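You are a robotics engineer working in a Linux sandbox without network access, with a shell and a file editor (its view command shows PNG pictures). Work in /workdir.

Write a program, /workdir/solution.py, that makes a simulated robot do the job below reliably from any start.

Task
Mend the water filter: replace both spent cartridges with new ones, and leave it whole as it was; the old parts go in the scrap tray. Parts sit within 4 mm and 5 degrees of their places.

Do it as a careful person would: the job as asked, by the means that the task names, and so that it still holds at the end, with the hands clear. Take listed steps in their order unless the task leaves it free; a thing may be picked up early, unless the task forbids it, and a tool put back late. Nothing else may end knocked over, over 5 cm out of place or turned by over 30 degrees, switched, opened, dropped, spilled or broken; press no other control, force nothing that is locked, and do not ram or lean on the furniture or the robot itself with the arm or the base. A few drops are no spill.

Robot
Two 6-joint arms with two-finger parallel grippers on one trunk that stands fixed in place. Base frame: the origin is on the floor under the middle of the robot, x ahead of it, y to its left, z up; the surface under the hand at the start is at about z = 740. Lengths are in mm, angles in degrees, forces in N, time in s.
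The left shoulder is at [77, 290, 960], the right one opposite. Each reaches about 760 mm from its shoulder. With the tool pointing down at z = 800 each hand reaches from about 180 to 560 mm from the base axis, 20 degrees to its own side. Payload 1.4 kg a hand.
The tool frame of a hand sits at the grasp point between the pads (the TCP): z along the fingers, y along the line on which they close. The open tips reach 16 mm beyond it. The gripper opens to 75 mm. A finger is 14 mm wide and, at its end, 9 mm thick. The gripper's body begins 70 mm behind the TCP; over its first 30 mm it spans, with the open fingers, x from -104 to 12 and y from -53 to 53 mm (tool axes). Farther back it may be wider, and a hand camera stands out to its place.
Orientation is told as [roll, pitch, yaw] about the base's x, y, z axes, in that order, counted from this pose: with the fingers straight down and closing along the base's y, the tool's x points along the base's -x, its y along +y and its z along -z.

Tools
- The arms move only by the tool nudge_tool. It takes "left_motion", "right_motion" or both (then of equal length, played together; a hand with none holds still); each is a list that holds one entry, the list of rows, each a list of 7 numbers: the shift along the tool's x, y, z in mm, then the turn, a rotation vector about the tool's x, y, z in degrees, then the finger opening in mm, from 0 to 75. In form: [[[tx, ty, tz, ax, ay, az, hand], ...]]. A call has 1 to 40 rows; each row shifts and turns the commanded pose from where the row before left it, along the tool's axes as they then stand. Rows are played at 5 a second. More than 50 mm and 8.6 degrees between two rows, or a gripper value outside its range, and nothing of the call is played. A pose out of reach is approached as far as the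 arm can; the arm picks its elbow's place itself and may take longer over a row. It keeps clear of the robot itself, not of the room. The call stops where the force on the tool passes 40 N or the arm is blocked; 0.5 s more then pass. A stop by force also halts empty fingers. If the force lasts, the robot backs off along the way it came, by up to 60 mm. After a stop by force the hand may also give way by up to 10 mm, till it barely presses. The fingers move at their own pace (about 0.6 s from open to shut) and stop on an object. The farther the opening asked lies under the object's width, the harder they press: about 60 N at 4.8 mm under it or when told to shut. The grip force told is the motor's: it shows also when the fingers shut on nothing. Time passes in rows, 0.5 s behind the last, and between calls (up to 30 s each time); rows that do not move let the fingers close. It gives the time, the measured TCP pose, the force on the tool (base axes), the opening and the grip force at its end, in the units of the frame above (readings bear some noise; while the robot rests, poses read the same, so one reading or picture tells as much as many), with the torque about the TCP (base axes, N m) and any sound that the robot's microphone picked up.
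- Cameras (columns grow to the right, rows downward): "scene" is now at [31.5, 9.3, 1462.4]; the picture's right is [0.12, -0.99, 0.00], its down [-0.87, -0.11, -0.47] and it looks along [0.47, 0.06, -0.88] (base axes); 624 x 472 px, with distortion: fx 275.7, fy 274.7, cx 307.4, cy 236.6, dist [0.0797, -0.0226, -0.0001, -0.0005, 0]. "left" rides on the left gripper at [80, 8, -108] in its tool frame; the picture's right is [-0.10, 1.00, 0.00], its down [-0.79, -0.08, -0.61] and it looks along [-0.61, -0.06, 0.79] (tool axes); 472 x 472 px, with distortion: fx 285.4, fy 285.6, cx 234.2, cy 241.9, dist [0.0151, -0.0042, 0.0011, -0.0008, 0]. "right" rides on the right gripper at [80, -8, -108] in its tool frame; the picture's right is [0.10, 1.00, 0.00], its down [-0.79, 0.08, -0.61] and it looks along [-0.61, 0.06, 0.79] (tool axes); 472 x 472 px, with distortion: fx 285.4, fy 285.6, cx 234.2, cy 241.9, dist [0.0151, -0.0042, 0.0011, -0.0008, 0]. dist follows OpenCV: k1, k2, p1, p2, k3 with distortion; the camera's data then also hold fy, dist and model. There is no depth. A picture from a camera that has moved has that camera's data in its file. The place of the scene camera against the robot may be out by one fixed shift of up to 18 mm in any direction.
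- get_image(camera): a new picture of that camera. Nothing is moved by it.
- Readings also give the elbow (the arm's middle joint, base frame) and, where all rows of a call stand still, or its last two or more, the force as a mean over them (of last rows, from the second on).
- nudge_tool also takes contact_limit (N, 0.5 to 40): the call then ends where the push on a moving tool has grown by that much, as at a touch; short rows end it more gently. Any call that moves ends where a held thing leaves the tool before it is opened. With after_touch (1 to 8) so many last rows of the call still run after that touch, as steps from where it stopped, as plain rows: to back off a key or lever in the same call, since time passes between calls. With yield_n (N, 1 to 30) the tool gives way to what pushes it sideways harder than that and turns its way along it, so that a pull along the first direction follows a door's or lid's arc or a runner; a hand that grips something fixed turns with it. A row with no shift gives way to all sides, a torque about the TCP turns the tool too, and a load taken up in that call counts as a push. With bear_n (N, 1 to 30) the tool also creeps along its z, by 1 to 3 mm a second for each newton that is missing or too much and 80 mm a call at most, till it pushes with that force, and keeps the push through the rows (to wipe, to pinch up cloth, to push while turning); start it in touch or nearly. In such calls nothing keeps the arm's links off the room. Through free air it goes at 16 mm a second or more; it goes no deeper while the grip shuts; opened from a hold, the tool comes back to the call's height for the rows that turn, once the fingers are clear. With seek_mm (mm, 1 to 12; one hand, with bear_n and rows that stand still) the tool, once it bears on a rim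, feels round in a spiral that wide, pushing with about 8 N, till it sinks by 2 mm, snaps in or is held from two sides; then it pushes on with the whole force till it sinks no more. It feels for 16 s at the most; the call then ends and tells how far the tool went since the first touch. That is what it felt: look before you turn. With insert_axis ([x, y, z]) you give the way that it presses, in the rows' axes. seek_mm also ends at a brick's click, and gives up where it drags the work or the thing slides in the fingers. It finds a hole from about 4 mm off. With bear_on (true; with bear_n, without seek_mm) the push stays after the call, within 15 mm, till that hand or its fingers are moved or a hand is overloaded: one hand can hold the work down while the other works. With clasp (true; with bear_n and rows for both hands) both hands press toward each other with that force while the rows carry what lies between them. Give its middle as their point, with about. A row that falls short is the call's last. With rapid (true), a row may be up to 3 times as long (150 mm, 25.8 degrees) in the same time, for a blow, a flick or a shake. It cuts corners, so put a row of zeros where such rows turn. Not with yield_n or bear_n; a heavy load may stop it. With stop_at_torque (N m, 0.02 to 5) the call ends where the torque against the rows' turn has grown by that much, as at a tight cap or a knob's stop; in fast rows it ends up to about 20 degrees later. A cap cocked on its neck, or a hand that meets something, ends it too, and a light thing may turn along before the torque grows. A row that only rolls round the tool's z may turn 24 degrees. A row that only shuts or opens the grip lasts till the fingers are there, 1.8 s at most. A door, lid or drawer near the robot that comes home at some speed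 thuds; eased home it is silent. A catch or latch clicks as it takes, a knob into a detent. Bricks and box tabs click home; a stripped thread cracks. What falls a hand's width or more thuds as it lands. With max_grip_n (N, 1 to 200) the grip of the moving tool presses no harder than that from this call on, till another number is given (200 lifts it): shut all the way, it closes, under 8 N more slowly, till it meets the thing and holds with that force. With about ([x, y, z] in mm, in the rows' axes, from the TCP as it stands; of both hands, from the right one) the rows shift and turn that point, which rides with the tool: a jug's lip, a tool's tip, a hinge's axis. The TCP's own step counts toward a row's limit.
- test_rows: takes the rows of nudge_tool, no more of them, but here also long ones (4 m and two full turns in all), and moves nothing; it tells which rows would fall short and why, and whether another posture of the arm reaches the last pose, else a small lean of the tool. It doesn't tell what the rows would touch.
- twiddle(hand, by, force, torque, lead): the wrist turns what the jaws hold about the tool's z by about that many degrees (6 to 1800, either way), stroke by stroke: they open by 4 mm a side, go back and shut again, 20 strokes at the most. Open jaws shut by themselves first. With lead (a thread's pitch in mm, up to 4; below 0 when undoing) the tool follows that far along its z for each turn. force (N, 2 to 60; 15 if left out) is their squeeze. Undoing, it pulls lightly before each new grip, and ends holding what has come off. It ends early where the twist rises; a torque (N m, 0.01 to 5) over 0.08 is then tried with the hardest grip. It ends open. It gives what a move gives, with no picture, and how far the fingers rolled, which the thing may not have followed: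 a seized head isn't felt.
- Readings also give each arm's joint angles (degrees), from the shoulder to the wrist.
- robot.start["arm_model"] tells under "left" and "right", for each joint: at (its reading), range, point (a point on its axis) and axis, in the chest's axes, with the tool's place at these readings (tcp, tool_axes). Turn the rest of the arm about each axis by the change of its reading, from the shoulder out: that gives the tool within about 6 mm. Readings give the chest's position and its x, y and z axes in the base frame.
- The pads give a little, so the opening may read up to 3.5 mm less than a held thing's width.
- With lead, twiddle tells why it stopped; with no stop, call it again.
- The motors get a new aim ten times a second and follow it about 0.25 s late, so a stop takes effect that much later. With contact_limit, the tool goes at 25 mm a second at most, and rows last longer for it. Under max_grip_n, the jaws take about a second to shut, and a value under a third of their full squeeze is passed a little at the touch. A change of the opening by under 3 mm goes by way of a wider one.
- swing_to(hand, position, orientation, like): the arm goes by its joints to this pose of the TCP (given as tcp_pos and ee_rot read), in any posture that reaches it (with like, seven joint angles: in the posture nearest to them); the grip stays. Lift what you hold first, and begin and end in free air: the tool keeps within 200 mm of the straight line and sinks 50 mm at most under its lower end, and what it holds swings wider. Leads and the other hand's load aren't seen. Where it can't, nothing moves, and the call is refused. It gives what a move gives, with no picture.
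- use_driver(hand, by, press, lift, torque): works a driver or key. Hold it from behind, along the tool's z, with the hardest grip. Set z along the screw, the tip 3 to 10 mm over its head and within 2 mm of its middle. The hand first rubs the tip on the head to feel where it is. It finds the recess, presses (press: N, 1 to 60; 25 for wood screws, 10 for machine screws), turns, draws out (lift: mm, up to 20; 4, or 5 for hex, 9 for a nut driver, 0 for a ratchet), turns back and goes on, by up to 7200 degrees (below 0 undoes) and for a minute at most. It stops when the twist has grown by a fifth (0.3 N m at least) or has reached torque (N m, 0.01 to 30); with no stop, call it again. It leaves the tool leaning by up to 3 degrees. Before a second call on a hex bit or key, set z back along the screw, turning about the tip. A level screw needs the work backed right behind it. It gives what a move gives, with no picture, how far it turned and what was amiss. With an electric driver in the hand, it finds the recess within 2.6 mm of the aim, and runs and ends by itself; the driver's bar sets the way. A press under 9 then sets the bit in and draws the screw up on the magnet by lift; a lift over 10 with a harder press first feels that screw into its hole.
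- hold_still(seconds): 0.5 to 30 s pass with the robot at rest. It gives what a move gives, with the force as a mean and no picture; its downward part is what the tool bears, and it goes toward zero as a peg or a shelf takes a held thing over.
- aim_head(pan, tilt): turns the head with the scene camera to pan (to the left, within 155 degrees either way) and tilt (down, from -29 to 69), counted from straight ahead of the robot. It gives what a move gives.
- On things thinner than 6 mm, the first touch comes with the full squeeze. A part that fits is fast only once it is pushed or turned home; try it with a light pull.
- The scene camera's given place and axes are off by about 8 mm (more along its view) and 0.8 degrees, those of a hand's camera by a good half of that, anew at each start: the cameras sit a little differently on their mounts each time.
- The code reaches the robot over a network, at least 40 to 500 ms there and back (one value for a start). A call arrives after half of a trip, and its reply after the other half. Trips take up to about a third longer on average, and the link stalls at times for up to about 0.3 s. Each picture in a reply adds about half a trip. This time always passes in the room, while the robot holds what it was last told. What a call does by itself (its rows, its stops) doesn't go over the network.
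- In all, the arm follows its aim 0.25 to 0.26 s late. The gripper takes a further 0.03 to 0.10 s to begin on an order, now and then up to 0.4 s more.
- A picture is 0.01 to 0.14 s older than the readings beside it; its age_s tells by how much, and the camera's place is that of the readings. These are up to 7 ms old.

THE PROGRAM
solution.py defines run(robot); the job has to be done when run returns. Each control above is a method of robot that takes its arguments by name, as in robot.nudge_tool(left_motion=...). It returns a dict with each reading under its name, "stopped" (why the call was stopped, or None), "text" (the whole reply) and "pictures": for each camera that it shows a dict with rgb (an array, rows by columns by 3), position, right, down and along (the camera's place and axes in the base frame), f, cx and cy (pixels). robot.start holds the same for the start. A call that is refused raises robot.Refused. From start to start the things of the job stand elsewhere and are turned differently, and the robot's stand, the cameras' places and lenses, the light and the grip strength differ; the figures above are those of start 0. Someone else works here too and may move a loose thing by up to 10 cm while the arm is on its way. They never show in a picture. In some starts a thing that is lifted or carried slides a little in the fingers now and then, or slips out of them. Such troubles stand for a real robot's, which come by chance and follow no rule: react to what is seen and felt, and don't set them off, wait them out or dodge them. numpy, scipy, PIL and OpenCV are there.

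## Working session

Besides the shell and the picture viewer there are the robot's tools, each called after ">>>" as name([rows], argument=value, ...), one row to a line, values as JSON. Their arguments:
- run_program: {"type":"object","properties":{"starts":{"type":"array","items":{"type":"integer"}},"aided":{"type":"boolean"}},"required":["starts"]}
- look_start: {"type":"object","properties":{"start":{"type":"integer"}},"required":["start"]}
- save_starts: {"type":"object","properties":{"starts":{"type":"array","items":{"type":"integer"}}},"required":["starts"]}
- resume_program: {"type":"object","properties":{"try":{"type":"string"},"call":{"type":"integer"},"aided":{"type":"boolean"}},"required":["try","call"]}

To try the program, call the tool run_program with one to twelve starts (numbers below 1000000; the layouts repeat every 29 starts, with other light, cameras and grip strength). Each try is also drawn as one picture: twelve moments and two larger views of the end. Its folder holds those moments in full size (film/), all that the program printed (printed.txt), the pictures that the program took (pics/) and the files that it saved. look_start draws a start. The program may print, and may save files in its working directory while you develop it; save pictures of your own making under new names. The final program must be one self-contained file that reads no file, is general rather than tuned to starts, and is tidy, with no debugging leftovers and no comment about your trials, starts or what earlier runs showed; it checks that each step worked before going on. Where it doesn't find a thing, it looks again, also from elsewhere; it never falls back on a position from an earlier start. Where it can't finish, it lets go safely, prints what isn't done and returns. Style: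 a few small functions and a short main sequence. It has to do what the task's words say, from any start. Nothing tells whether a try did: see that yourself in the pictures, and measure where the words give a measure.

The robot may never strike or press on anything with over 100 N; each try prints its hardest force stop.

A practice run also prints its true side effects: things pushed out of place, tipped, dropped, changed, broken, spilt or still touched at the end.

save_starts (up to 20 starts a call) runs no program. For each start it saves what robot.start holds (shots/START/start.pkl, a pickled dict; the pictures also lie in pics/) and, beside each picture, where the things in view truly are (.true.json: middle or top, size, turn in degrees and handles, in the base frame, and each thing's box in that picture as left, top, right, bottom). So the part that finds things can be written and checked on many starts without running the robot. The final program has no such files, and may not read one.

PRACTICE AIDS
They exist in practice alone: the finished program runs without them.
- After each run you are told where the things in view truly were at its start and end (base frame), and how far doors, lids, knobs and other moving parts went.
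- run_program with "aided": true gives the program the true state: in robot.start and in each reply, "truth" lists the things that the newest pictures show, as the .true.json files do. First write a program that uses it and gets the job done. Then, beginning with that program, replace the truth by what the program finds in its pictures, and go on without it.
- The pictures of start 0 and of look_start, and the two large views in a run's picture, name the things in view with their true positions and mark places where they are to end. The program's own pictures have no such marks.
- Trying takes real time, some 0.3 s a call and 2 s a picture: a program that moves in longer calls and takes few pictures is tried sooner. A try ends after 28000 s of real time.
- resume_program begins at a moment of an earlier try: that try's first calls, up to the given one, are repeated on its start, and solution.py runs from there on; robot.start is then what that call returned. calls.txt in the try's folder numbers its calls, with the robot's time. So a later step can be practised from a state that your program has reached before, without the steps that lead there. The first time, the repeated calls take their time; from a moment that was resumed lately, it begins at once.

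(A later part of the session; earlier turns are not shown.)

```bash
cd /workdir; python -c "
import pickle
s=pickle.load(open('shots/0/start.pkl','rb'))
for k,v in s.items():
    if k=='pictures':
        for c,p in v.items(): print(c,{a:(b if a!='rgb' else b.shape) for a,b in p.items()})
    else: print(k,repr(v))
"
cat > show_truth.py <<'E'
import json,sys
for i in range(29):
    th={}
    for c in ['scene','left','right']:
        for t in json.load(open(f'shots/{i}/pics/000_{c}.true.json'))['things']:
            th[(t['name'],tuple(t.get('centre',t.get('top'))))]=t
    print('---',i)
    for k,t in sorted(th.items()):
        print('  ',t['name'],k[1],t['size'],t['yaw'],t.get('tilt'),t.get('foot_top_z'), {a:b for a,b in t.items() if a not in('name','centre','top','size','yaw','tilt','foot_top_z','box')} or '')
E
python show_truth.py
```

```text
stopped None
text 'time_s: 0.0\nleft_tcp_pos: [303.9, 133.3, 983.1]\nleft_ee_rot: [-0.8, 0.1, -0.7]\nleft_wrist_force: [0.3, -0.1, -0.7]\nleft_torque: [0.0, -0.01, 0.02]\nleft_width: 75.1\nleft_finger_force: 0.1\nleft_joint angles: [29.8, 13.0, 0.0, 89.3, 77.3, 89.3, 29.0]\nleft_elbow: [129.0, 260.3, 1220.4]\nright_tcp_pos: [312.1, -113.3, 984.1]\nright_ee_rot: [0.9, -0.1, 0.4]\nright_wrist_force: [0.0, 0.7, 0.3]\nright_torque: [0.0, -0.01, 0.04]\nright_width: 75.1\nright_finger_force: 0.1\nright_joint angles: [31.9, 16.8, 0.0, 84.4, 78.4, 89.2, 31.5]\nright_elbow: [141.5, -249.1, 1212.1]\nchest position: [-0.1, -0.1, 960.0]\nchest axes: [[1.0, 0.0, 0.0], [0.0, 1.0, 0.0], [0.0, 0.0, 1.0]]\nhead pan, tilt: [6.9, 61.8]'
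time_s 0.0
left_tcp_pos [303.9, 133.3, 983.1]
left_ee_rot [-0.8, 0.1, -0.7]
left_wrist_force [0.3, -0.1, -0.7]
left_torque [0.0, -0.01, 0.02]
left_width 75.1
left_finger_force 0.1
left_joint angles [29.8, 13.0, 0.0, 89.3, 77.3, 89.3, 29.0]
left_elbow [129.0, 260.3, 1220.4]
right_tcp_pos [312.1, -113.3, 984.1]
right_ee_rot [0.9, -0.1, 0.4]
right_wrist_force [0.0, 0.7, 0.3]
right_torque [0.0, -0.01, 0.04]
right_width 75.1
right_finger_force 0.1
right_joint angles [31.9, 16.8, 0.0, 84.4, 78.4, 89.2, 31.5]
right_elbow [141.5, -249.1, 1212.1]
chest position [-0.1, -0.1, 960.0]
chest axes [[1.0, 0.0, 0.0], [0.0, 1.0, 0.0], [0.0, 0.0, 1.0]]
head pan, tilt [6.9, 61.8]
scene {'position': array([  31.5,    9.3, 1462.4]), 'right': array([ 0.12  , -0.9928,  0.    ]), 'down': array([-0.8746, -0.1057, -0.4732]), 'along': array([ 0.4698,  0.0568, -0.8809]), 'f': 275.7, 'cx': 307.4, 'cy': 236.6, 'fy': 274.7, 'dist': array([ 0.0797, -0.0226, -0.0001, -0.0005,  0.    ]), 'model': 'radial', 'age_s': 0.023, 'rgb': (472, 624, 3)}
right {'position': array([ 233. , -123.3, 1091.4]), 'right': array([-0.1047,  0.9944,  0.016 ]), 'down': array([0.7854, 0.0728, 0.6147]), 'along': array([ 0.61  ,  0.077 , -0.7886]), 'f': 285.4, 'cx': 234.2, 'cy': 241.9, 'fy': 285.6, 'dist': array([ 0.0151, -0.0042,  0.0011, -0.0008,  0.    ]), 'model': 'radial', 'age_s': 0.042, 'rgb': (472, 472, 3)}
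left {'position': array([ 224.1,  143.6, 1090.8]), 'right': array([ 0.1104,  0.9938, -0.013 ]), 'down': array([ 0.7865, -0.0793,  0.6124]), 'along': array([ 0.6077, -0.0778, -0.7904]), 'f': 285.4, 'cx': 234.2, 'cy': 241.9, 'fy': 285.6, 'dist': array([ 0.0151, -0.0042,  0.0011, -0.0008,  0.    ]), 'model': 'radial', 'age_s': 0.029, 'rgb': (472, 472, 3)}
arm_model {'left': {'at': [29.77, 13.02, 0.0, 89.35, 77.34, 89.27, 29.04], 'range': [[-148.0, 173.0], [-88.0, 118.0], [0.0, 0.0], [2.0, 175.0], [-88.0, 88.0], [2.0, 178.0], [-118.0, 118.0]], 'point': [[60.0, 300.0, -40.9], [77.3, 290.0, 0.0], [77.3, 290.0, 0.0], [129.0, 260.5, 257.2], [347.9, 135.3, 263.3], [382.5, 115.5, 189.5], [348.1, 134.6, 154.0]], 'axis': [[0.0, 0.0, -1.0], [0.4966, 0.868, 0.0], [0.0, 0.0, 0.0], [0.4966, 0.868, 0.0], [0.4966, 0.868, 0.0], [0.868, -0.4966, 0.0051], [0.0019, 0.0136, 0.9999]], 'slides': [False, False, False, False, False, False, False], 'tcp': [303.9, 133.4, 23.1], 'tool_axes': [[-0.9999, 0.0128, 0.0017], [0.0128, 0.9998, -0.0136], [-0.0019, -0.0136, -0.9999]]}, 'right': {'at': [31.9, 16.77, 0.0, 84.35, 78.36, 89.25, 31.48], 'range': [[-148.0, 173.0], [-88.0, 118.0], [0.0, 0.0], [2.0, 175.0], [-88.0, 88.0], [2.0, 178.0], [-118.0, 118.0]], 'point': [[60.0, -300.0, -40.9], [77.0, -289.4, 0.0], [77.0, -289.4, 0.0], [141.6, -249.2, 252.8], [355.5, -116.0, 264.4], [389.7, -94.8, 190.7], [356.1, -115.1, 155.1]], 'axis': [[0.0, 0.0, 1.0], [-0.5285, 0.8489, 0.0], [0.0, 0.0, 0.0], [-0.5285, 0.8489, 0.0], [-0.5285, 0.8489, 0.0], [-0.8489, -0.5285, -0.0091], [0.0008, 0.0159, -0.9999]], 'slides': [False, False, False, False, False, False, False], 'tcp': [312.3, -113.3, 24.1], 'tool_axes': [[-1.0, -0.0075, -0.0009], [-0.0075, 0.9998, 0.0159], [0.0008, 0.0159, -0.9999]]}}
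--- 0
   cartridge holder (438.0, 179.0, 751.0) [150.0, 70.0, 22.0] -87.0 0 [740.0, 762.0] 
   filter hood (393.0, -18.0, 839.0) [135.0, 60.0, 139.0] -104.0 0 [770.0, 909.0] 
   filter leaflet (602.0, -39.0, 873.0) [420.0, 193.0, 265.0] -94.0 0 [740.0, 1005.0] 
   filter scrap (385.0, -240.0, 744.0) [134.0, 164.0] -90.0 None None 
   fresh cartridge (320.0, 189.0, 794.0) [44.0, 44.0, 109.0] -78.0 0 [740.0, 849.0] 
   fresh cartridge (357.0, 278.0, 762.0) [44.0, 44.0, 109.0] 52.0 90 [737.0, 787.0] 
   scrap tray (385.0, -240.0, 755.0) [140.0, 170.0, 30.0] -90.0 0 [740.0, 770.0] 
   spent cartridge (384.0, -54.0, 825.0) [44.0, 44.0, 109.0] -104.0 0 [770.0, 879.0] 
   spent cartridge (401.0, 18.0, 825.0) [44.0, 44.0, 109.0] -104.0 0 [770.0, 879.0] 
   water filter (383.0, -38.0, 828.0) [207.0, 99.0, 176.0] -104.0 0 [740.0, 916.0] 
--- 1
   cartridge holder (525.0, 250.0, 751.0) [150.0, 70.0, 22.0] -114.0 0 [740.0, 762.0] 
   filter hood (497.0, 45.0, 839.0) [135.0, 60.0, 139.0] -103.0 0 [770.0, 909.0] 
   filter scrap (485.0, -190.0, 744.0) [134.0, 164.0] -90.0 None None 
   fresh cartridge (422.0, 289.0, 794.0) [44.0, 44.0, 109.0] 37.0 0 [740.0, 849.0] 
   fresh cartridge (565.0, 150.0, 762.0) [44.0, 44.0, 109.0] 48.0 90 [736.0, 788.0] 
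   scrap tray (485.0, -190.0, 755.0) [140.0, 170.0, 30.0] -90.0 0 [740.0, 770.0] 
   spent cartridge (489.0, 9.0, 825.0) [44.0, 44.0, 109.0] -103.0 0 [770.0, 879.0] 
   spent cartridge (505.0, 81.0, 825.0) [44.0, 44.0, 109.0] -103.0 0 [770.0, 879.0] 
   water filter (487.0, 25.0, 828.0) [207.0, 99.0, 176.0] -103.0 0 [740.0, 916.0] 
--- 2
   cartridge holder (401.0, 203.0, 751.0) [150.0, 70.0, 22.0] -88.0 0 [740.0, 762.0] 
   filter hood (379.0, 2.0, 839.0) [135.0, 60.0, 139.0] -82.0 0 [770.0, 909.0] 
   filter leaflet (613.0, -16.0, 873.0) [420.0, 193.0, 265.0] -91.0 0 [740.0, 1005.0] 
   filter scrap (385.0, -240.0, 744.0) [134.0, 164.0] -90.0 None None 
   fresh cartridge (487.0, 276.0, 762.0) [44.0, 44.0, 109.0] 120.0 90 [737.0, 787.0] 
   fresh cartridge (527.0, 249.0, 794.0) [44.0, 44.0, 109.0] 38.0 0 [740.0, 849.0] 
   scrap tray (385.0, -240.0, 755.0) [140.0, 170.0, 30.0] -90.0 0 [740.0, 770.0] 
   spent cartridge (374.0, 39.0, 825.0) [44.0, 44.0, 109.0] -82.0 0 [770.0, 879.0] 
   spent cartridge (383.0, -34.0, 825.0) [44.0, 44.0, 109.0] -82.0 0 [770.0, 879.0] 
   water filter (377.0, -20.0, 828.0) [207.0, 99.0, 176.0] -82.0 0 [740.0, 916.0] 
--- 3
   filter hood (439.0, -43.0, 839.0) [135.0, 60.0, 139.0] -84.0 0 [770.0, 909.0] 
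   filter scrap (485.0, -290.0, 744.0) [134.0, 164.0] -90.0 None None 
   fresh cartridge (447.0, 122.0, 794.0) [44.0, 44.0, 109.0] 78.0 0 [740.0, 849.0] 
   fresh cartridge (653.0, 171.0, 762.0) [44.0, 44.0, 109.0] -98.0 90 [732.0, 791.0] 
   scrap tray (485.0, -290.0, 755.0) [140.0, 170.0, 30.0] -90.0 0 [740.0, 770.0] 
   spent cartridge (435.0, -7.0, 825.0) [44.0, 44.0, 109.0] -84.0 0 [770.0, 879.0] 
   spent cartridge (443.0, -80.0, 825.0) [44.0, 44.0, 109.0] -84.0 0 [770.0, 879.0] 
   water filter (437.0, -65.0, 828.0) [207.0, 99.0, 176.0] -84.0 0 [740.0, 916.0] 
--- 4
   cartridge holder (520.0, 250.0, 751.0) [150.0, 70.0, 22.0] -90.0 0 [740.0, 762.0] 
   filter hood (521.0, 58.0, 839.0) [135.0, 60.0, 139.0] -92.0 0 [770.0, 909.0] 
   filter leaflet (710.0, 47.0, 873.0) [420.0, 193.0, 265.0] -90.0 0 [740.0, 1005.0] 
   filter scrap (485.0, -190.0, 744.0) [134.0, 164.0] -90.0 None None 
   fresh cartridge (399.0, 192.0, 794.0) [44.0, 44.0, 109.0] -66.0 0 [740.0, 849.0] 
   fresh cartridge (412.0, 267.0, 794.0) [44.0, 44.0, 109.0] -81.0 0 [740.0, 849.0] 
   scrap tray (485.0, -190.0, 755.0) [140.0, 170.0, 30.0] -90.0 0 [740.0, 770.0] 
   spent cartridge (520.0, 21.0, 825.0) [44.0, 44.0, 109.0] -92.0 0 [770.0, 879.0] 
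   spent cartridge (522.0, 95.0, 825.0) [44.0, 44.0, 109.0] -92.0 0 [770.0, 879.0] 
   water filter (515.0, 37.0, 828.0) [207.0, 99.0, 176.0] -92.0 0 [740.0, 916.0] 
--- 5
   cartridge holder (405.0, 79.0, 751.0) [150.0, 70.0, 22.0] -57.0 0 [740.0, 762.0] 
   filter hood (337.0, -119.0, 839.0) [135.0, 60.0, 139.0] -91.0 0 [770.0, 909.0] 
   filter leaflet (604.0, -172.0, 873.0) [420.0, 193.0, 265.0] -88.0 0 [740.0, 1005.0] 
   filter scrap (385.0, -340.0, 744.0) [134.0, 164.0] -90.0 None None 
   fresh cartridge (426.0, 100.0, 802.0) [44.0, 44.0, 109.0] -123.0 0 [748.0, 857.0] 
   fresh cartridge (448.0, 190.0, 794.0) [44.0, 44.0, 109.0] 131.0 0 [740.0, 849.0] 
   scrap tray (385.0, -340.0, 755.0) [140.0, 170.0, 30.0] -90.0 0 [740.0, 770.0] 
   spent cartridge (336.0, -156.0, 825.0) [44.0, 44.0, 109.0] -91.0 0 [770.0, 879.0] 
   spent cartridge (338.0, -82.0, 825.0) [44.0, 44.0, 109.0] -91.0 0 [770.0, 879.0] 
   water filter (332.0, -141.0, 828.0) [207.0, 99.0, 176.0] -91.0 0 [740.0, 916.0] 
--- 6
   cartridge holder (470.0, 200.0, 751.0) [150.0, 70.0, 22.0] -90.0 0 [740.0, 762.0] 
   filter hood (470.0, -20.0, 839.0) [135.0, 60.0, 139.0] -83.0 0 [770.0, 909.0] 
   filter leaflet (669.0, -89.0, 873.0) [420.0, 193.0, 265.0] -89.0 0 [740.0, 1005.0] 
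   filter scrap (435.0, -240.0, 744.0) [134.0, 164.0] -90.0 None None 
   fresh cartridge (360.0, -31.0, 794.0) [44.0, 44.0, 109.0] 28.0 0 [740.0, 849.0] 
   fresh cartridge (389.0, 183.0, 794.0) [44.0, 44.0, 109.0] -72.0 0 [740.0, 849.0] 
   scrap tray (435.0, -240.0, 755.0) [140.0, 170.0, 30.0] -90.0 0 [740.0, 770.0] 
   spent cartridge (466.0, 16.0, 825.0) [44.0, 44.0, 109.0] -83.0 0 [770.0, 879.0] 
   spent cartridge (474.0, -57.0, 825.0) [44.0, 44.0, 109.0] -83.0 0 [770.0, 879.0] 
   water filter (468.0, -42.0, 828.0) [207.0, 99.0, 176.0] -83.0 0 [740.0, 916.0] 
--- 7
   cartridge holder (470.0, 250.0, 751.0) [150.0, 70.0, 22.0] -90.0 0 [740.0, 762.0] 
   filter hood (415.0, 31.0, 839.0) [135.0, 60.0, 139.0] -98.0 0 [770.0, 909.0] 
   filter leaflet (663.0, 32.0, 873.0) [420.0, 193.0, 265.0] -90.0 0 [740.0, 1005.0] 
   filter scrap (435.0, -190.0, 744.0) [134.0, 164.0] -90.0 None None 
   fresh cartridge (384.0, 236.0, 794.0) [44.0, 44.0, 109.0] 73.0 0 [740.0, 849.0] 
   fresh cartridge (518.0, 58.0, 794.0) [44.0, 44.0, 109.0] 3.0 0 [740.0, 849.0] 
   scrap tray (435.0, -190.0, 755.0) [140.0, 170.0, 30.0] -90.0 0 [740.0, 770.0] 
   spent cartridge (410.0, -6.0, 825.0) [44.0, 44.0, 109.0] -98.0 0 [770.0, 879.0] 
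   spent cartridge (421.0, 67.0, 825.0) [44.0, 44.0, 109.0] -98.0 0 [770.0, 879.0] 
   water filter (408.0, 10.0, 828.0) [207.0, 99.0, 176.0] -98.0 0 [740.0, 916.0] 
--- 8
   cartridge holder (520.0, 300.0, 751.0) [150.0, 70.0, 22.0] -90.0 0 [740.0, 762.0] 
   filter hood (450.0, 106.0, 839.0) [135.0, 60.0, 139.0] -97.0 0 [770.0, 909.0] 
   filter leaflet (697.0, 47.0, 873.0) [420.0, 193.0, 265.0] -88.0 0 [740.0, 1005.0] 
   filter scrap (485.0, -140.0, 744.0) [134.0, 164.0] -90.0 None None 
   fresh cartridge (431.0, 300.0, 794.0) [44.0, 44.0, 109.0] -91.0 0 [740.0, 849.0] 
   fresh cartridge (543.0, -17.0, 794.0) [44.0, 44.0, 109.0] 180.0 0 [740.0, 849.0] 
   scrap tray (485.0, -140.0, 755.0) [140.0, 170.0, 30.0] -90.0 0 [740.0, 770.0] 
   spent cartridge (445.0, 70.0, 825.0) [44.0, 44.0, 109.0] -97.0 0 [770.0, 879.0] 
   spent cartridge (454.0, 143.0, 825.0) [44.0, 44.0, 109.0] -97.0 0 [770.0, 879.0] 
   water filter (443.0, 86.0, 828.0) [207.0, 99.0, 176.0] -97.0 0 [740.0, 916.0] 
--- 9
   cartridge holder (470.0, 200.0, 751.0) [150.0, 70.0, 22.0] -90.0 0 [740.0, 762.0] 
   filter hood (450.0, -14.0, 839.0) [135.0, 60.0, 139.0] -87.0 0 [770.0, 909.0] 
   filter leaflet (649.0, 31.0, 873.0) [420.0, 193.0, 265.0] -88.0 0 [740.0, 1005.0] 
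   filter scrap (435.0, -240.0, 744.0) [134.0, 164.0] -90.0 None None 
   fresh cartridge (382.0, 172.0, 794.0) [44.0, 44.0, 109.0] 141.0 0 [740.0, 849.0] 
   fresh cartridge (385.0, 252.0, 794.0) [44.0, 44.0, 109.0] 60.0 0 [740.0, 849.0] 
   scrap tray (435.0, -240.0, 755.0) [140.0, 170.0, 30.0] -90.0 0 [740.0, 770.0] 
   spent cartridge (448.0, 23.0, 825.0) [44.0, 44.0, 109.0] -87.0 0 [770.0, 879.0] 
   spent cartridge (452.0, -51.0, 825.0) [44.0, 44.0, 109.0] -87.0 0 [770.0, 879.0] 
   water filter (447.0, -35.0, 828.0) [207.0, 99.0, 176.0] -87.0 0 [740.0, 916.0] 
--- 10
   cartridge holder (420.0, 200.0, 751.0) [150.0, 70.0, 22.0] -90.0 0 [740.0, 762.0] 
   filter hood (388.0, 4.0, 839.0) [135.0, 60.0, 139.0] -67.0 0 [770.0, 909.0] 
   filter leaflet (601.0, -17.0, 873.0) [420.0, 193.0, 265.0] -90.0 0 [740.0, 1005.0] 
   filter scrap (385.0, -240.0, 744.0) [134.0, 164.0] -90.0 None None 
   fresh cartridge (302.0, 154.0, 794.0) [44.0, 44.0, 109.0] 13.0 0 [740.0, 849.0] 
   fresh cartridge (319.0, 254.0, 794.0) [44.0, 44.0, 109.0] 171.0 0 [740.0, 849.0] 
   scrap tray (385.0, -240.0, 755.0) [140.0, 170.0, 30.0] -90.0 0 [740.0, 770.0] 
   spent cartridge (373.0, 38.0, 825.0) [44.0, 44.0, 109.0] -67.0 0 [770.0, 879.0] 
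   spent cartridge (402.0, -30.0, 825.0) [44.0, 44.0, 109.0] -67.0 0 [770.0, 879.0] 
   water filter (392.0, -17.0, 828.0) [207.0, 99.0, 176.0] -67.0 0 [740.0, 916.0] 
--- 11
   filter hood (483.0, -55.0, 839.0) [135.0, 60.0, 139.0] -87.0 0 [770.0, 909.0] 
   filter leaflet (655.0, -170.0, 873.0) [420.0, 193.0, 265.0] -89.0 0 [740.0, 1005.0] 
   filter scrap (435.0, -290.0, 744.0) [134.0, 164.0] -90.0 None None 
   fresh cartridge (368.0, 200.0, 794.0) [44.0, 44.0, 109.0] 77.0 0 [740.0, 849.0] 
   fresh cartridge (399.0, 75.0, 794.0) [44.0, 44.0, 109.0] 133.0 0 [740.0, 849.0] 
   scrap tray (435.0, -290.0, 755.0) [140.0, 170.0, 30.0] -90.0 0 [740.0, 770.0] 
   spent cartridge (481.0, -19.0, 825.0) [44.0, 44.0, 109.0] -87.0 0 [770.0, 879.0] 
   spent cartridge (485.0, -92.0, 825.0) [44.0, 44.0, 109.0] -87.0 0 [770.0, 879.0] 
   water filter (479.0, -77.0, 828.0) [207.0, 99.0, 176.0] -87.0 0 [740.0, 916.0] 
--- 12
   cartridge holder (520.0, 250.0, 751.0) [150.0, 70.0, 22.0] -90.0 0 [740.0, 762.0] 
   filter hood (463.0, 41.0, 839.0) [135.0, 60.0, 139.0] -90.0 0 [770.0, 909.0] 
   filter scrap (485.0, -190.0, 744.0) [134.0, 164.0] -90.0 None None 
   fresh cartridge (428.0, 205.0, 794.0) [44.0, 44.0, 109.0] 35.0 0 [740.0, 849.0] 
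   fresh cartridge (566.0, -13.0, 794.0) [44.0, 44.0, 109.0] -37.0 0 [740.0, 849.0] 
   scrap tray (485.0, -190.0, 755.0) [140.0, 170.0, 30.0] -90.0 0 [740.0, 770.0] 
   spent cartridge (463.0, 78.0, 825.0) [44.0, 44.0, 109.0] -90.0 0 [770.0, 879.0] 
   spent cartridge (464.0, 4.0, 825.0) [44.0, 44.0, 109.0] -90.0 0 [770.0, 879.0] 
   water filter (459.0, 19.0, 828.0) [207.0, 99.0, 176.0] -90.0 0 [740.0, 916.0] 
--- 13
   cartridge holder (470.0, 150.0, 751.0) [150.0, 70.0, 22.0] -90.0 0 [740.0, 762.0] 
   filter hood (436.0, -28.0, 839.0) [135.0, 60.0, 139.0] -86.0 0 [770.0, 909.0] 
   filter leaflet (668.0, -86.0, 873.0) [420.0, 193.0, 265.0] -90.0 0 [740.0, 1005.0] 
   filter scrap (435.0, -290.0, 744.0) [134.0, 164.0] -90.0 None None 
   fresh cartridge (385.0, 206.0, 794.0) [44.0, 44.0, 109.0] -62.0 0 [740.0, 849.0] 
   fresh cartridge (393.0, 109.0, 794.0) [44.0, 44.0, 109.0] 9.0 0 [740.0, 849.0] 
   scrap tray (435.0, -290.0, 755.0) [140.0, 170.0, 30.0] -90.0 0 [740.0, 770.0] 
   spent cartridge (433.0, 9.0, 825.0) [44.0, 44.0, 109.0] -86.0 0 [770.0, 879.0] 
   spent cartridge (438.0, -65.0, 825.0) [44.0, 44.0, 109.0] -86.0 0 [770.0, 879.0] 
   water filter (432.0, -50.0, 828.0) [207.0, 99.0, 176.0] -86.0 0 [740.0, 916.0] 
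--- 14
   cartridge holder (420.0, 100.0, 751.0) [150.0, 70.0, 22.0] -90.0 0 [740.0, 762.0] 
   filter hood (338.0, -120.0, 839.0) [135.0, 60.0, 139.0] -76.0 0 [770.0, 909.0] 
   filter leaflet (614.0, -115.0, 873.0) [420.0, 193.0, 265.0] -90.0 0 [740.0, 1005.0] 
   filter scrap (385.0, -340.0, 744.0) [134.0, 164.0] -90.0 None None 
   fresh cartridge (321.0, 95.0, 794.0) [44.0, 44.0, 109.0] 127.0 0 [740.0, 849.0] 
   fresh cartridge (459.0, -46.0, 794.0) [44.0, 44.0, 109.0] -22.0 0 [740.0, 849.0] 
   scrap tray (385.0, -340.0, 755.0) [140.0, 170.0, 30.0] -90.0 0 [740.0, 770.0] 
   spent cartridge (328.0, -84.0, 825.0) [44.0, 44.0, 109.0] -76.0 0 [770.0, 879.0] 
   spent cartridge (347.0, -156.0, 825.0) [44.0, 44.0, 109.0] -76.0 0 [770.0, 879.0] 
   water filter (338.0, -142.0, 828.0) [207.0, 99.0, 176.0] -76.0 0 [740.0, 916.0] 
--- 15
   cartridge holder (470.0, 100.0, 751.0) [150.0, 70.0, 22.0] -90.0 0 [740.0, 762.0] 
   filter hood (388.0, -103.0, 839.0) [135.0, 60.0, 139.0] -87.0 0 [770.0, 909.0] 
   filter leaflet (666.0, -100.0, 873.0) [420.0, 193.0, 265.0] -90.0 0 [740.0, 1005.0] 
   filter scrap (435.0, -340.0, 744.0) [134.0, 164.0] -90.0 None None 
   fresh cartridge (366.0, 54.0, 794.0) [44.0, 44.0, 109.0] 32.0 0 [740.0, 849.0] 
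   fresh cartridge (512.0, -58.0, 794.0) [44.0, 44.0, 109.0] -3.0 0 [740.0, 849.0] 
   scrap tray (435.0, -340.0, 755.0) [140.0, 170.0, 30.0] -90.0 0 [740.0, 770.0] 
   spent cartridge (386.0, -66.0, 825.0) [44.0, 44.0, 109.0] -87.0 0 [770.0, 879.0] 
   spent cartridge (390.0, -139.0, 825.0) [44.0, 44.0, 109.0] -87.0 0 [770.0, 879.0] 
   water filter (385.0, -124.0, 828.0) [207.0, 99.0, 176.0] -87.0 0 [740.0, 916.0] 
--- 16
   cartridge holder (470.0, 200.0, 751.0) [150.0, 70.0, 22.0] -90.0 0 [740.0, 762.0] 
   filter hood (418.0, 16.0, 839.0) [135.0, 60.0, 139.0] -89.0 0 [770.0, 909.0] 
   filter leaflet (651.0, -75.0, 873.0) [420.0, 193.0, 265.0] -93.0 0 [740.0, 1005.0] 
   filter scrap (435.0, -240.0, 744.0) [134.0, 164.0] -90.0 None None 
   fresh cartridge (364.0, 166.0, 794.0) [44.0, 44.0, 109.0] 162.0 0 [740.0, 849.0] 
   fresh cartridge (584.0, 217.0, 794.0) [44.0, 44.0, 109.0] 177.0 0 [740.0, 849.0] 
   scrap tray (435.0, -240.0, 755.0) [140.0, 170.0, 30.0] -90.0 0 [740.0, 770.0] 
   spent cartridge (417.0, 53.0, 825.0) [44.0, 44.0, 109.0] -89.0 0 [770.0, 879.0] 
   spent cartridge (419.0, -21.0, 825.0) [44.0, 44.0, 109.0] -89.0 0 [770.0, 879.0] 
   water filter (414.0, -6.0, 828.0) [207.0, 99.0, 176.0] -89.0 0 [740.0, 916.0] 
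--- 17
   cartridge holder (520.0, 100.0, 751.0) [150.0, 70.0, 22.0] -90.0 0 [740.0, 762.0] 
   filter hood (476.0, -90.0, 839.0) [135.0, 60.0, 139.0] -63.0 0 [770.0, 909.0] 
   filter leaflet (714.0, -98.0, 873.0) [420.0, 193.0, 265.0] -91.0 0 [740.0, 1005.0] 
   filter scrap (485.0, -340.0, 744.0) [134.0, 164.0] -90.0 None None 
   fresh cartridge (427.0, 63.0, 794.0) [44.0, 44.0, 109.0] 111.0 0 [740.0, 849.0] 
   fresh cartridge (442.0, 138.0, 794.0) [44.0, 44.0, 109.0] 174.0 0 [740.0, 849.0] 
   scrap tray (485.0, -340.0, 755.0) [140.0, 170.0, 30.0] -90.0 0 [740.0, 770.0] 
   spent cartridge (460.0, -57.0, 825.0) [44.0, 44.0, 109.0] -63.0 0 [770.0, 879.0] 
   spent cartridge (493.0, -123.0, 825.0) [44.0, 44.0, 109.0] -63.0 0 [770.0, 879.0] 
   water filter (482.0, -112.0, 828.0) [207.0, 99.0, 176.0] -63.0 0 [740.0, 916.0] 
--- 18
   cartridge holder (308.0, 179.0, 751.0) [150.0, 70.0, 22.0] -98.0 0 [740.0, 762.0] 
   filter hood (385.0, -27.0, 839.0) [135.0, 60.0, 139.0] -91.0 0 [770.0, 909.0] 
   filter leaflet (567.0, -64.0, 873.0) [420.0, 193.0, 265.0] -90.0 0 [740.0, 1005.0] 
   filter scrap (335.0, -240.0, 744.0) [134.0, 164.0] -90.0 None None 
   fresh cartridge (280.0, -12.0, 794.0) [44.0, 44.0, 109.0] 9.0 0 [740.0, 849.0] 
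   fresh cartridge (399.0, 174.0, 762.0) [44.0, 44.0, 109.0] -123.0 90 [731.0, 793.0] 
   scrap tray (335.0, -240.0, 755.0) [140.0, 170.0, 30.0] -90.0 0 [740.0, 770.0] 
   spent cartridge (385.0, -64.0, 825.0) [44.0, 44.0, 109.0] -91.0 0 [770.0, 879.0] 
   spent cartridge (386.0, 10.0, 825.0) [44.0, 44.0, 109.0] -91.0 0 [770.0, 879.0] 
   water filter (380.0, -48.0, 828.0) [207.0, 99.0, 176.0] -91.0 0 [740.0, 916.0] 
--- 19
   cartridge holder (470.0, 200.0, 751.0) [150.0, 70.0, 22.0] -90.0 0 [740.0, 762.0] 
   filter hood (448.0, 10.0, 839.0) [135.0, 60.0, 139.0] -111.0 0 [770.0, 909.0] 
   filter leaflet (664.0, -15.0, 873.0) [420.0, 193.0, 265.0] -90.0 0 [740.0, 1005.0] 
   filter scrap (435.0, -240.0, 744.0) [134.0, 164.0] -90.0 None None 
   fresh cartridge (365.0, 164.0, 794.0) [44.0, 44.0, 109.0] -57.0 0 [740.0, 849.0] 
   fresh cartridge (405.0, 241.0, 794.0) [44.0, 44.0, 109.0] -30.0 0 [740.0, 849.0] 
   scrap tray (435.0, -240.0, 755.0) [140.0, 170.0, 30.0] -90.0 0 [740.0, 770.0] 
   spent cartridge (435.0, -24.0, 825.0) [44.0, 44.0, 109.0] -111.0 0 [770.0, 879.0] 
   spent cartridge (461.0, 45.0, 825.0) [44.0, 44.0, 109.0] -111.0 0 [770.0, 879.0] 
   water filter (436.0, -8.0, 828.0) [207.0, 99.0, 176.0] -111.0 0 [740.0, 916.0] 
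--- 20
   cartridge holder (334.0, 153.0, 751.0) [150.0, 70.0, 22.0] -92.0 0 [740.0, 762.0] 
   filter hood (356.0, -38.0, 839.0) [135.0, 60.0, 139.0] -96.0 0 [770.0, 909.0] 
   filter leaflet (551.0, -56.0, 873.0) [420.0, 193.0, 265.0] -84.0 0 [740.0, 1005.0] 
   filter scrap (335.0, -290.0, 744.0) [134.0, 164.0] -90.0 None None 
   fresh cartridge (232.0, 15.0, 794.0) [44.0, 44.0, 109.0] -4.0 0 [740.0, 849.0] 
   fresh cartridge (409.0, 163.0, 762.0) [44.0, 44.0, 109.0] 131.0 90 [731.0, 793.0] 
   scrap tray (335.0, -290.0, 755.0) [140.0, 170.0, 30.0] -90.0 0 [740.0, 770.0] 
   spent cartridge (352.0, -75.0, 825.0) [44.0, 44.0, 109.0] -96.0 0 [770.0, 879.0] 
   spent cartridge (360.0, -2.0, 825.0) [44.0, 44.0, 109.0] -96.0 0 [770.0, 879.0] 
   water filter (349.0, -59.0, 828.0) [207.0, 99.0, 176.0] -96.0 0 [740.0, 916.0] 
--- 21
   cartridge holder (495.0, 204.0, 751.0) [150.0, 70.0, 22.0] -87.0 0 [740.0, 762.0] 
   filter hood (433.0, 8.0, 839.0) [135.0, 60.0, 139.0] -58.0 0 [770.0, 909.0] 
   filter leaflet (669.0, -29.0, 873.0) [420.0, 193.0, 265.0] -90.0 0 [740.0, 1005.0] 
   filter scrap (435.0, -240.0, 744.0) [134.0, 164.0] -90.0 None None 
   fresh cartridge (406.0, 192.0, 794.0) [44.0, 44.0, 109.0] 40.0 0 [740.0, 849.0] 
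   fresh cartridge (596.0, 237.0, 762.0) [44.0, 44.0, 109.0] -86.0 90 [731.0, 793.0] 
   scrap tray (435.0, -240.0, 755.0) [140.0, 170.0, 30.0] -90.0 0 [740.0, 770.0] 
   spent cartridge (413.0, 40.0, 825.0) [44.0, 44.0, 109.0] -58.0 0 [770.0, 879.0] 
   spent cartridge (452.0, -23.0, 825.0) [44.0, 44.0, 109.0] -58.0 0 [770.0, 879.0] 
   water filter (440.0, -13.0, 828.0) [207.0, 99.0, 176.0] -58.0 0 [740.0, 916.0] 
--- 22
   cartridge holder (520.0, 300.0, 751.0) [150.0, 70.0, 22.0] -90.0 0 [740.0, 762.0] 
   filter hood (509.0, 84.0, 839.0) [135.0, 60.0, 139.0] -88.0 0 [770.0, 909.0] 
   filter scrap (485.0, -140.0, 744.0) [134.0, 164.0] -90.0 None None 
   fresh cartridge (437.0, 240.0, 794.0) [44.0, 44.0, 109.0] 48.0 0 [740.0, 849.0] 
   fresh cartridge (605.0, 329.0, 782.0) [44.0, 44.0, 109.0] 56.0 49 [722.0, 841.0] 
   scrap tray (485.0, -140.0, 755.0) [140.0, 170.0, 30.0] -90.0 0 [740.0, 770.0] 
   spent cartridge (507.0, 121.0, 825.0) [44.0, 44.0, 109.0] -88.0 0 [770.0, 879.0] 
   spent cartridge (510.0, 47.0, 825.0) [44.0, 44.0, 109.0] -88.0 0 [770.0, 879.0] 
   water filter (505.0, 62.0, 828.0) [207.0, 99.0, 176.0] -88.0 0 [740.0, 916.0] 
--- 23
   cartridge holder (520.0, 300.0, 751.0) [150.0, 70.0, 22.0] -90.0 0 [740.0, 762.0] 
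   filter hood (440.0, 86.0, 839.0) [135.0, 60.0, 139.0] -91.0 0 [770.0, 909.0] 
   filter scrap (485.0, -140.0, 744.0) [134.0, 164.0] -90.0 None None 
   fresh cartridge (551.0, 65.0, 794.0) [44.0, 44.0, 109.0] -19.0 0 [740.0, 849.0] 
   fresh cartridge (603.0, 234.0, 783.0) [44.0, 44.0, 109.0] -70.0 44 [724.0, 842.0] 
   scrap tray (485.0, -140.0, 755.0) [140.0, 170.0, 30.0] -90.0 0 [740.0, 770.0] 
   spent cartridge (440.0, 49.0, 825.0) [44.0, 44.0, 109.0] -91.0 0 [770.0, 879.0] 
   spent cartridge (441.0, 123.0, 825.0) [44.0, 44.0, 109.0] -91.0 0 [770.0, 879.0] 
   water filter (435.0, 64.0, 828.0) [207.0, 99.0, 176.0] -91.0 0 [740.0, 916.0] 
--- 24
   cartridge holder (470.0, 200.0, 751.0) [150.0, 70.0, 22.0] -90.0 0 [740.0, 762.0] 
   filter hood (397.0, -2.0, 839.0) [135.0, 60.0, 139.0] -81.0 0 [770.0, 909.0] 
   filter leaflet (663.0, -34.0, 873.0) [420.0, 193.0, 265.0] -88.0 0 [740.0, 1005.0] 
   filter scrap (435.0, -240.0, 744.0) [134.0, 164.0] -90.0 None None 
   fresh cartridge (400.0, 155.0, 794.0) [44.0, 44.0, 109.0] 110.0 0 [740.0, 849.0] 
   fresh cartridge (512.0, 190.0, 794.0) [44.0, 44.0, 109.0] 24.0 0 [740.0, 849.0] 
   scrap tray (435.0, -240.0, 755.0) [140.0, 170.0, 30.0] -90.0 0 [740.0, 770.0] 
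   spent cartridge (391.0, 34.0, 825.0) [44.0, 44.0, 109.0] -81.0 0 [770.0, 879.0] 
   spent cartridge (403.0, -39.0, 825.0) [44.0, 44.0, 109.0] -81.0 0 [770.0, 879.0] 
   water filter (396.0, -24.0, 828.0) [207.0, 99.0, 176.0] -81.0 0 [740.0, 916.0] 
--- 25
   cartridge holder (420.0, 250.0, 751.0) [150.0, 70.0, 22.0] -90.0 0 [740.0, 762.0] 
   filter hood (353.0, 28.0, 839.0) [135.0, 60.0, 139.0] -92.0 0 [770.0, 909.0] 
   filter leaflet (613.0, 72.0, 873.0) [420.0, 193.0, 265.0] -93.0 0 [740.0, 1005.0] 
   filter scrap (385.0, -190.0, 744.0) [134.0, 164.0] -90.0 None None 
   fresh cartridge (314.0, 287.0, 794.0) [44.0, 44.0, 109.0] -128.0 0 [740.0, 849.0] 
   fresh cartridge (451.0, -54.0, 794.0) [44.0, 44.0, 109.0] -50.0 0 [740.0, 849.0] 
   scrap tray (385.0, -190.0, 755.0) [140.0, 170.0, 30.0] -90.0 0 [740.0, 770.0] 
   spent cartridge (351.0, -9.0, 825.0) [44.0, 44.0, 109.0] -92.0 0 [770.0, 879.0] 
   spent cartridge (354.0, 65.0, 825.0) [44.0, 44.0, 109.0] -92.0 0 [770.0, 879.0] 
   water filter (347.0, 6.0, 828.0) [207.0, 99.0, 176.0] -92.0 0 [740.0, 916.0] 
--- 26
   cartridge holder (420.0, 300.0, 751.0) [150.0, 70.0, 22.0] -90.0 0 [740.0, 762.0] 
   filter hood (400.0, 89.0, 839.0) [135.0, 60.0, 139.0] -77.0 0 [770.0, 909.0] 
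   filter leaflet (606.0, 96.0, 873.0) [420.0, 193.0, 265.0] -90.0 0 [740.0, 1005.0] 
   filter scrap (385.0, -140.0, 744.0) [134.0, 164.0] -90.0 None None 
   fresh cartridge (364.0, 349.0, 794.0) [44.0, 44.0, 109.0] -55.0 0 [740.0, 849.0] 
   fresh cartridge (587.0, 353.0, 794.0) [44.0, 44.0, 109.0] 111.0 0 [740.0, 849.0] 
   scrap tray (385.0, -140.0, 755.0) [140.0, 170.0, 30.0] -90.0 0 [740.0, 770.0] 
   spent cartridge (392.0, 125.0, 825.0) [44.0, 44.0, 109.0] -77.0 0 [770.0, 879.0] 
   spent cartridge (409.0, 52.0, 825.0) [44.0, 44.0, 109.0] -77.0 0 [770.0, 879.0] 
   water filter (401.0, 67.0, 828.0) [207.0, 99.0, 176.0] -77.0 0 [740.0, 916.0] 
--- 27
   cartridge holder (370.0, 250.0, 751.0) [150.0, 70.0, 22.0] -90.0 0 [740.0, 762.0] 
   filter hood (346.0, 32.0, 839.0) [135.0, 60.0, 139.0] -85.0 0 [770.0, 909.0] 
   filter leaflet (564.0, 66.0, 873.0) [420.0, 193.0, 265.0] -90.0 0 [740.0, 1005.0] 
   filter scrap (335.0, -190.0, 744.0) [134.0, 164.0] -90.0 None None 
   fresh cartridge (277.0, 188.0, 794.0) [44.0, 44.0, 109.0] 138.0 0 [740.0, 849.0] 
   fresh cartridge (421.0, 323.0, 794.0) [44.0, 44.0, 109.0] -72.0 0 [740.0, 849.0] 
   scrap tray (335.0, -190.0, 755.0) [140.0, 170.0, 30.0] -90.0 0 [740.0, 770.0] 
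   spent cartridge (342.0, 68.0, 825.0) [44.0, 44.0, 109.0] -85.0 0 [770.0, 879.0] 
   spent cartridge (349.0, -5.0, 825.0) [44.0, 44.0, 109.0] -85.0 0 [770.0, 879.0] 
   water filter (343.0, 10.0, 828.0) [207.0, 99.0, 176.0] -85.0 0 [740.0, 916.0] 
--- 28
   cartridge holder (470.0, 150.0, 751.0) [150.0, 70.0, 22.0] -90.0 0 [740.0, 762.0] 
   filter hood (407.0, -49.0, 839.0) [135.0, 60.0, 139.0] -82.0 0 [770.0, 909.0] 
   filter leaflet (653.0, -69.0, 873.0) [420.0, 193.0, 265.0] -93.0 0 [740.0, 1005.0] 
   filter scrap (435.0, -290.0, 744.0) [134.0, 164.0] -90.0 None None 
   fresh cartridge (363.0, 177.0, 794.0) [44.0, 44.0, 109.0] 28.0 0 [740.0, 849.0] 
   fresh cartridge (562.0, 193.0, 794.0) [44.0, 44.0, 109.0] 165.0 0 [740.0, 849.0] 
   scrap tray (435.0, -290.0, 755.0) [140.0, 170.0, 30.0] -90.0 0 [740.0, 770.0] 
   spent cartridge (403.0, -12.0, 825.0) [44.0, 44.0, 109.0] -82.0 0 [770.0, 879.0] 
   spent cartridge (412.0, -86.0, 825.0) [44.0, 44.0, 109.0] -82.0 0 [770.0, 879.0] 
   water filter (406.0, -71.0, 828.0) [207.0, 99.0, 176.0] -82.0 0 [740.0, 916.0] 
```

```bash
cd /workdir; cat > mont.py <<'E'
import sys,cv2,numpy as np
def mont(files,out,cols=3,scale=1.0,crop=None,labels=None):
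    ims=[]
    for i,f in enumerate(files):
        im=cv2.imread(f) if isinstance(f,str) else f.copy()
        if crop: im=im[crop[1]:crop[3],crop[0]:crop[2]]
        im=cv2.resize(im,None,fx=scale,fy=scale,interpolation=cv2.INTER_CUBIC if scale>=1 else cv2.INTER_AREA)
        lab=labels[i] if labels else (f[-28:] if isinstance(f,str) else str(i))
        cv2.putText(im,lab,(3,14),0,0.45,(0,255,255),1)
        ims.append(im)
    h=max(i.shape[0] for i in ims); w=max(i.shape[1] for i in ims)
    rows=(len(ims)+cols-1)//cols
    M=np.zeros((rows*h,cols*w,3),np.uint8)
    for k,im in enumerate(ims):
        M[k//cols*h:k//cols*h+im.shape[0],k%cols*w:k%cols*w+im.shape[1]]=im
    cv2.imwrite(out,M)
if __name__=='__main__':
    mont(sys.argv[4:],sys.argv[1],int(sys.argv[2]),float(sys.argv[3]))
E
mkdir -p v; python -c "
from mont import *
mont([f'shots/{i}/pics/000_scene.png' for i in range(12)],'v/a.png',3,1.6,(130,60,530,330))
mont([f'shots/{i}/pics/000_{c}.png' for i in (0,5,14) for c in ('right','left')],'v/b.png',2,1.5)
"
```

```text
(no output)
```

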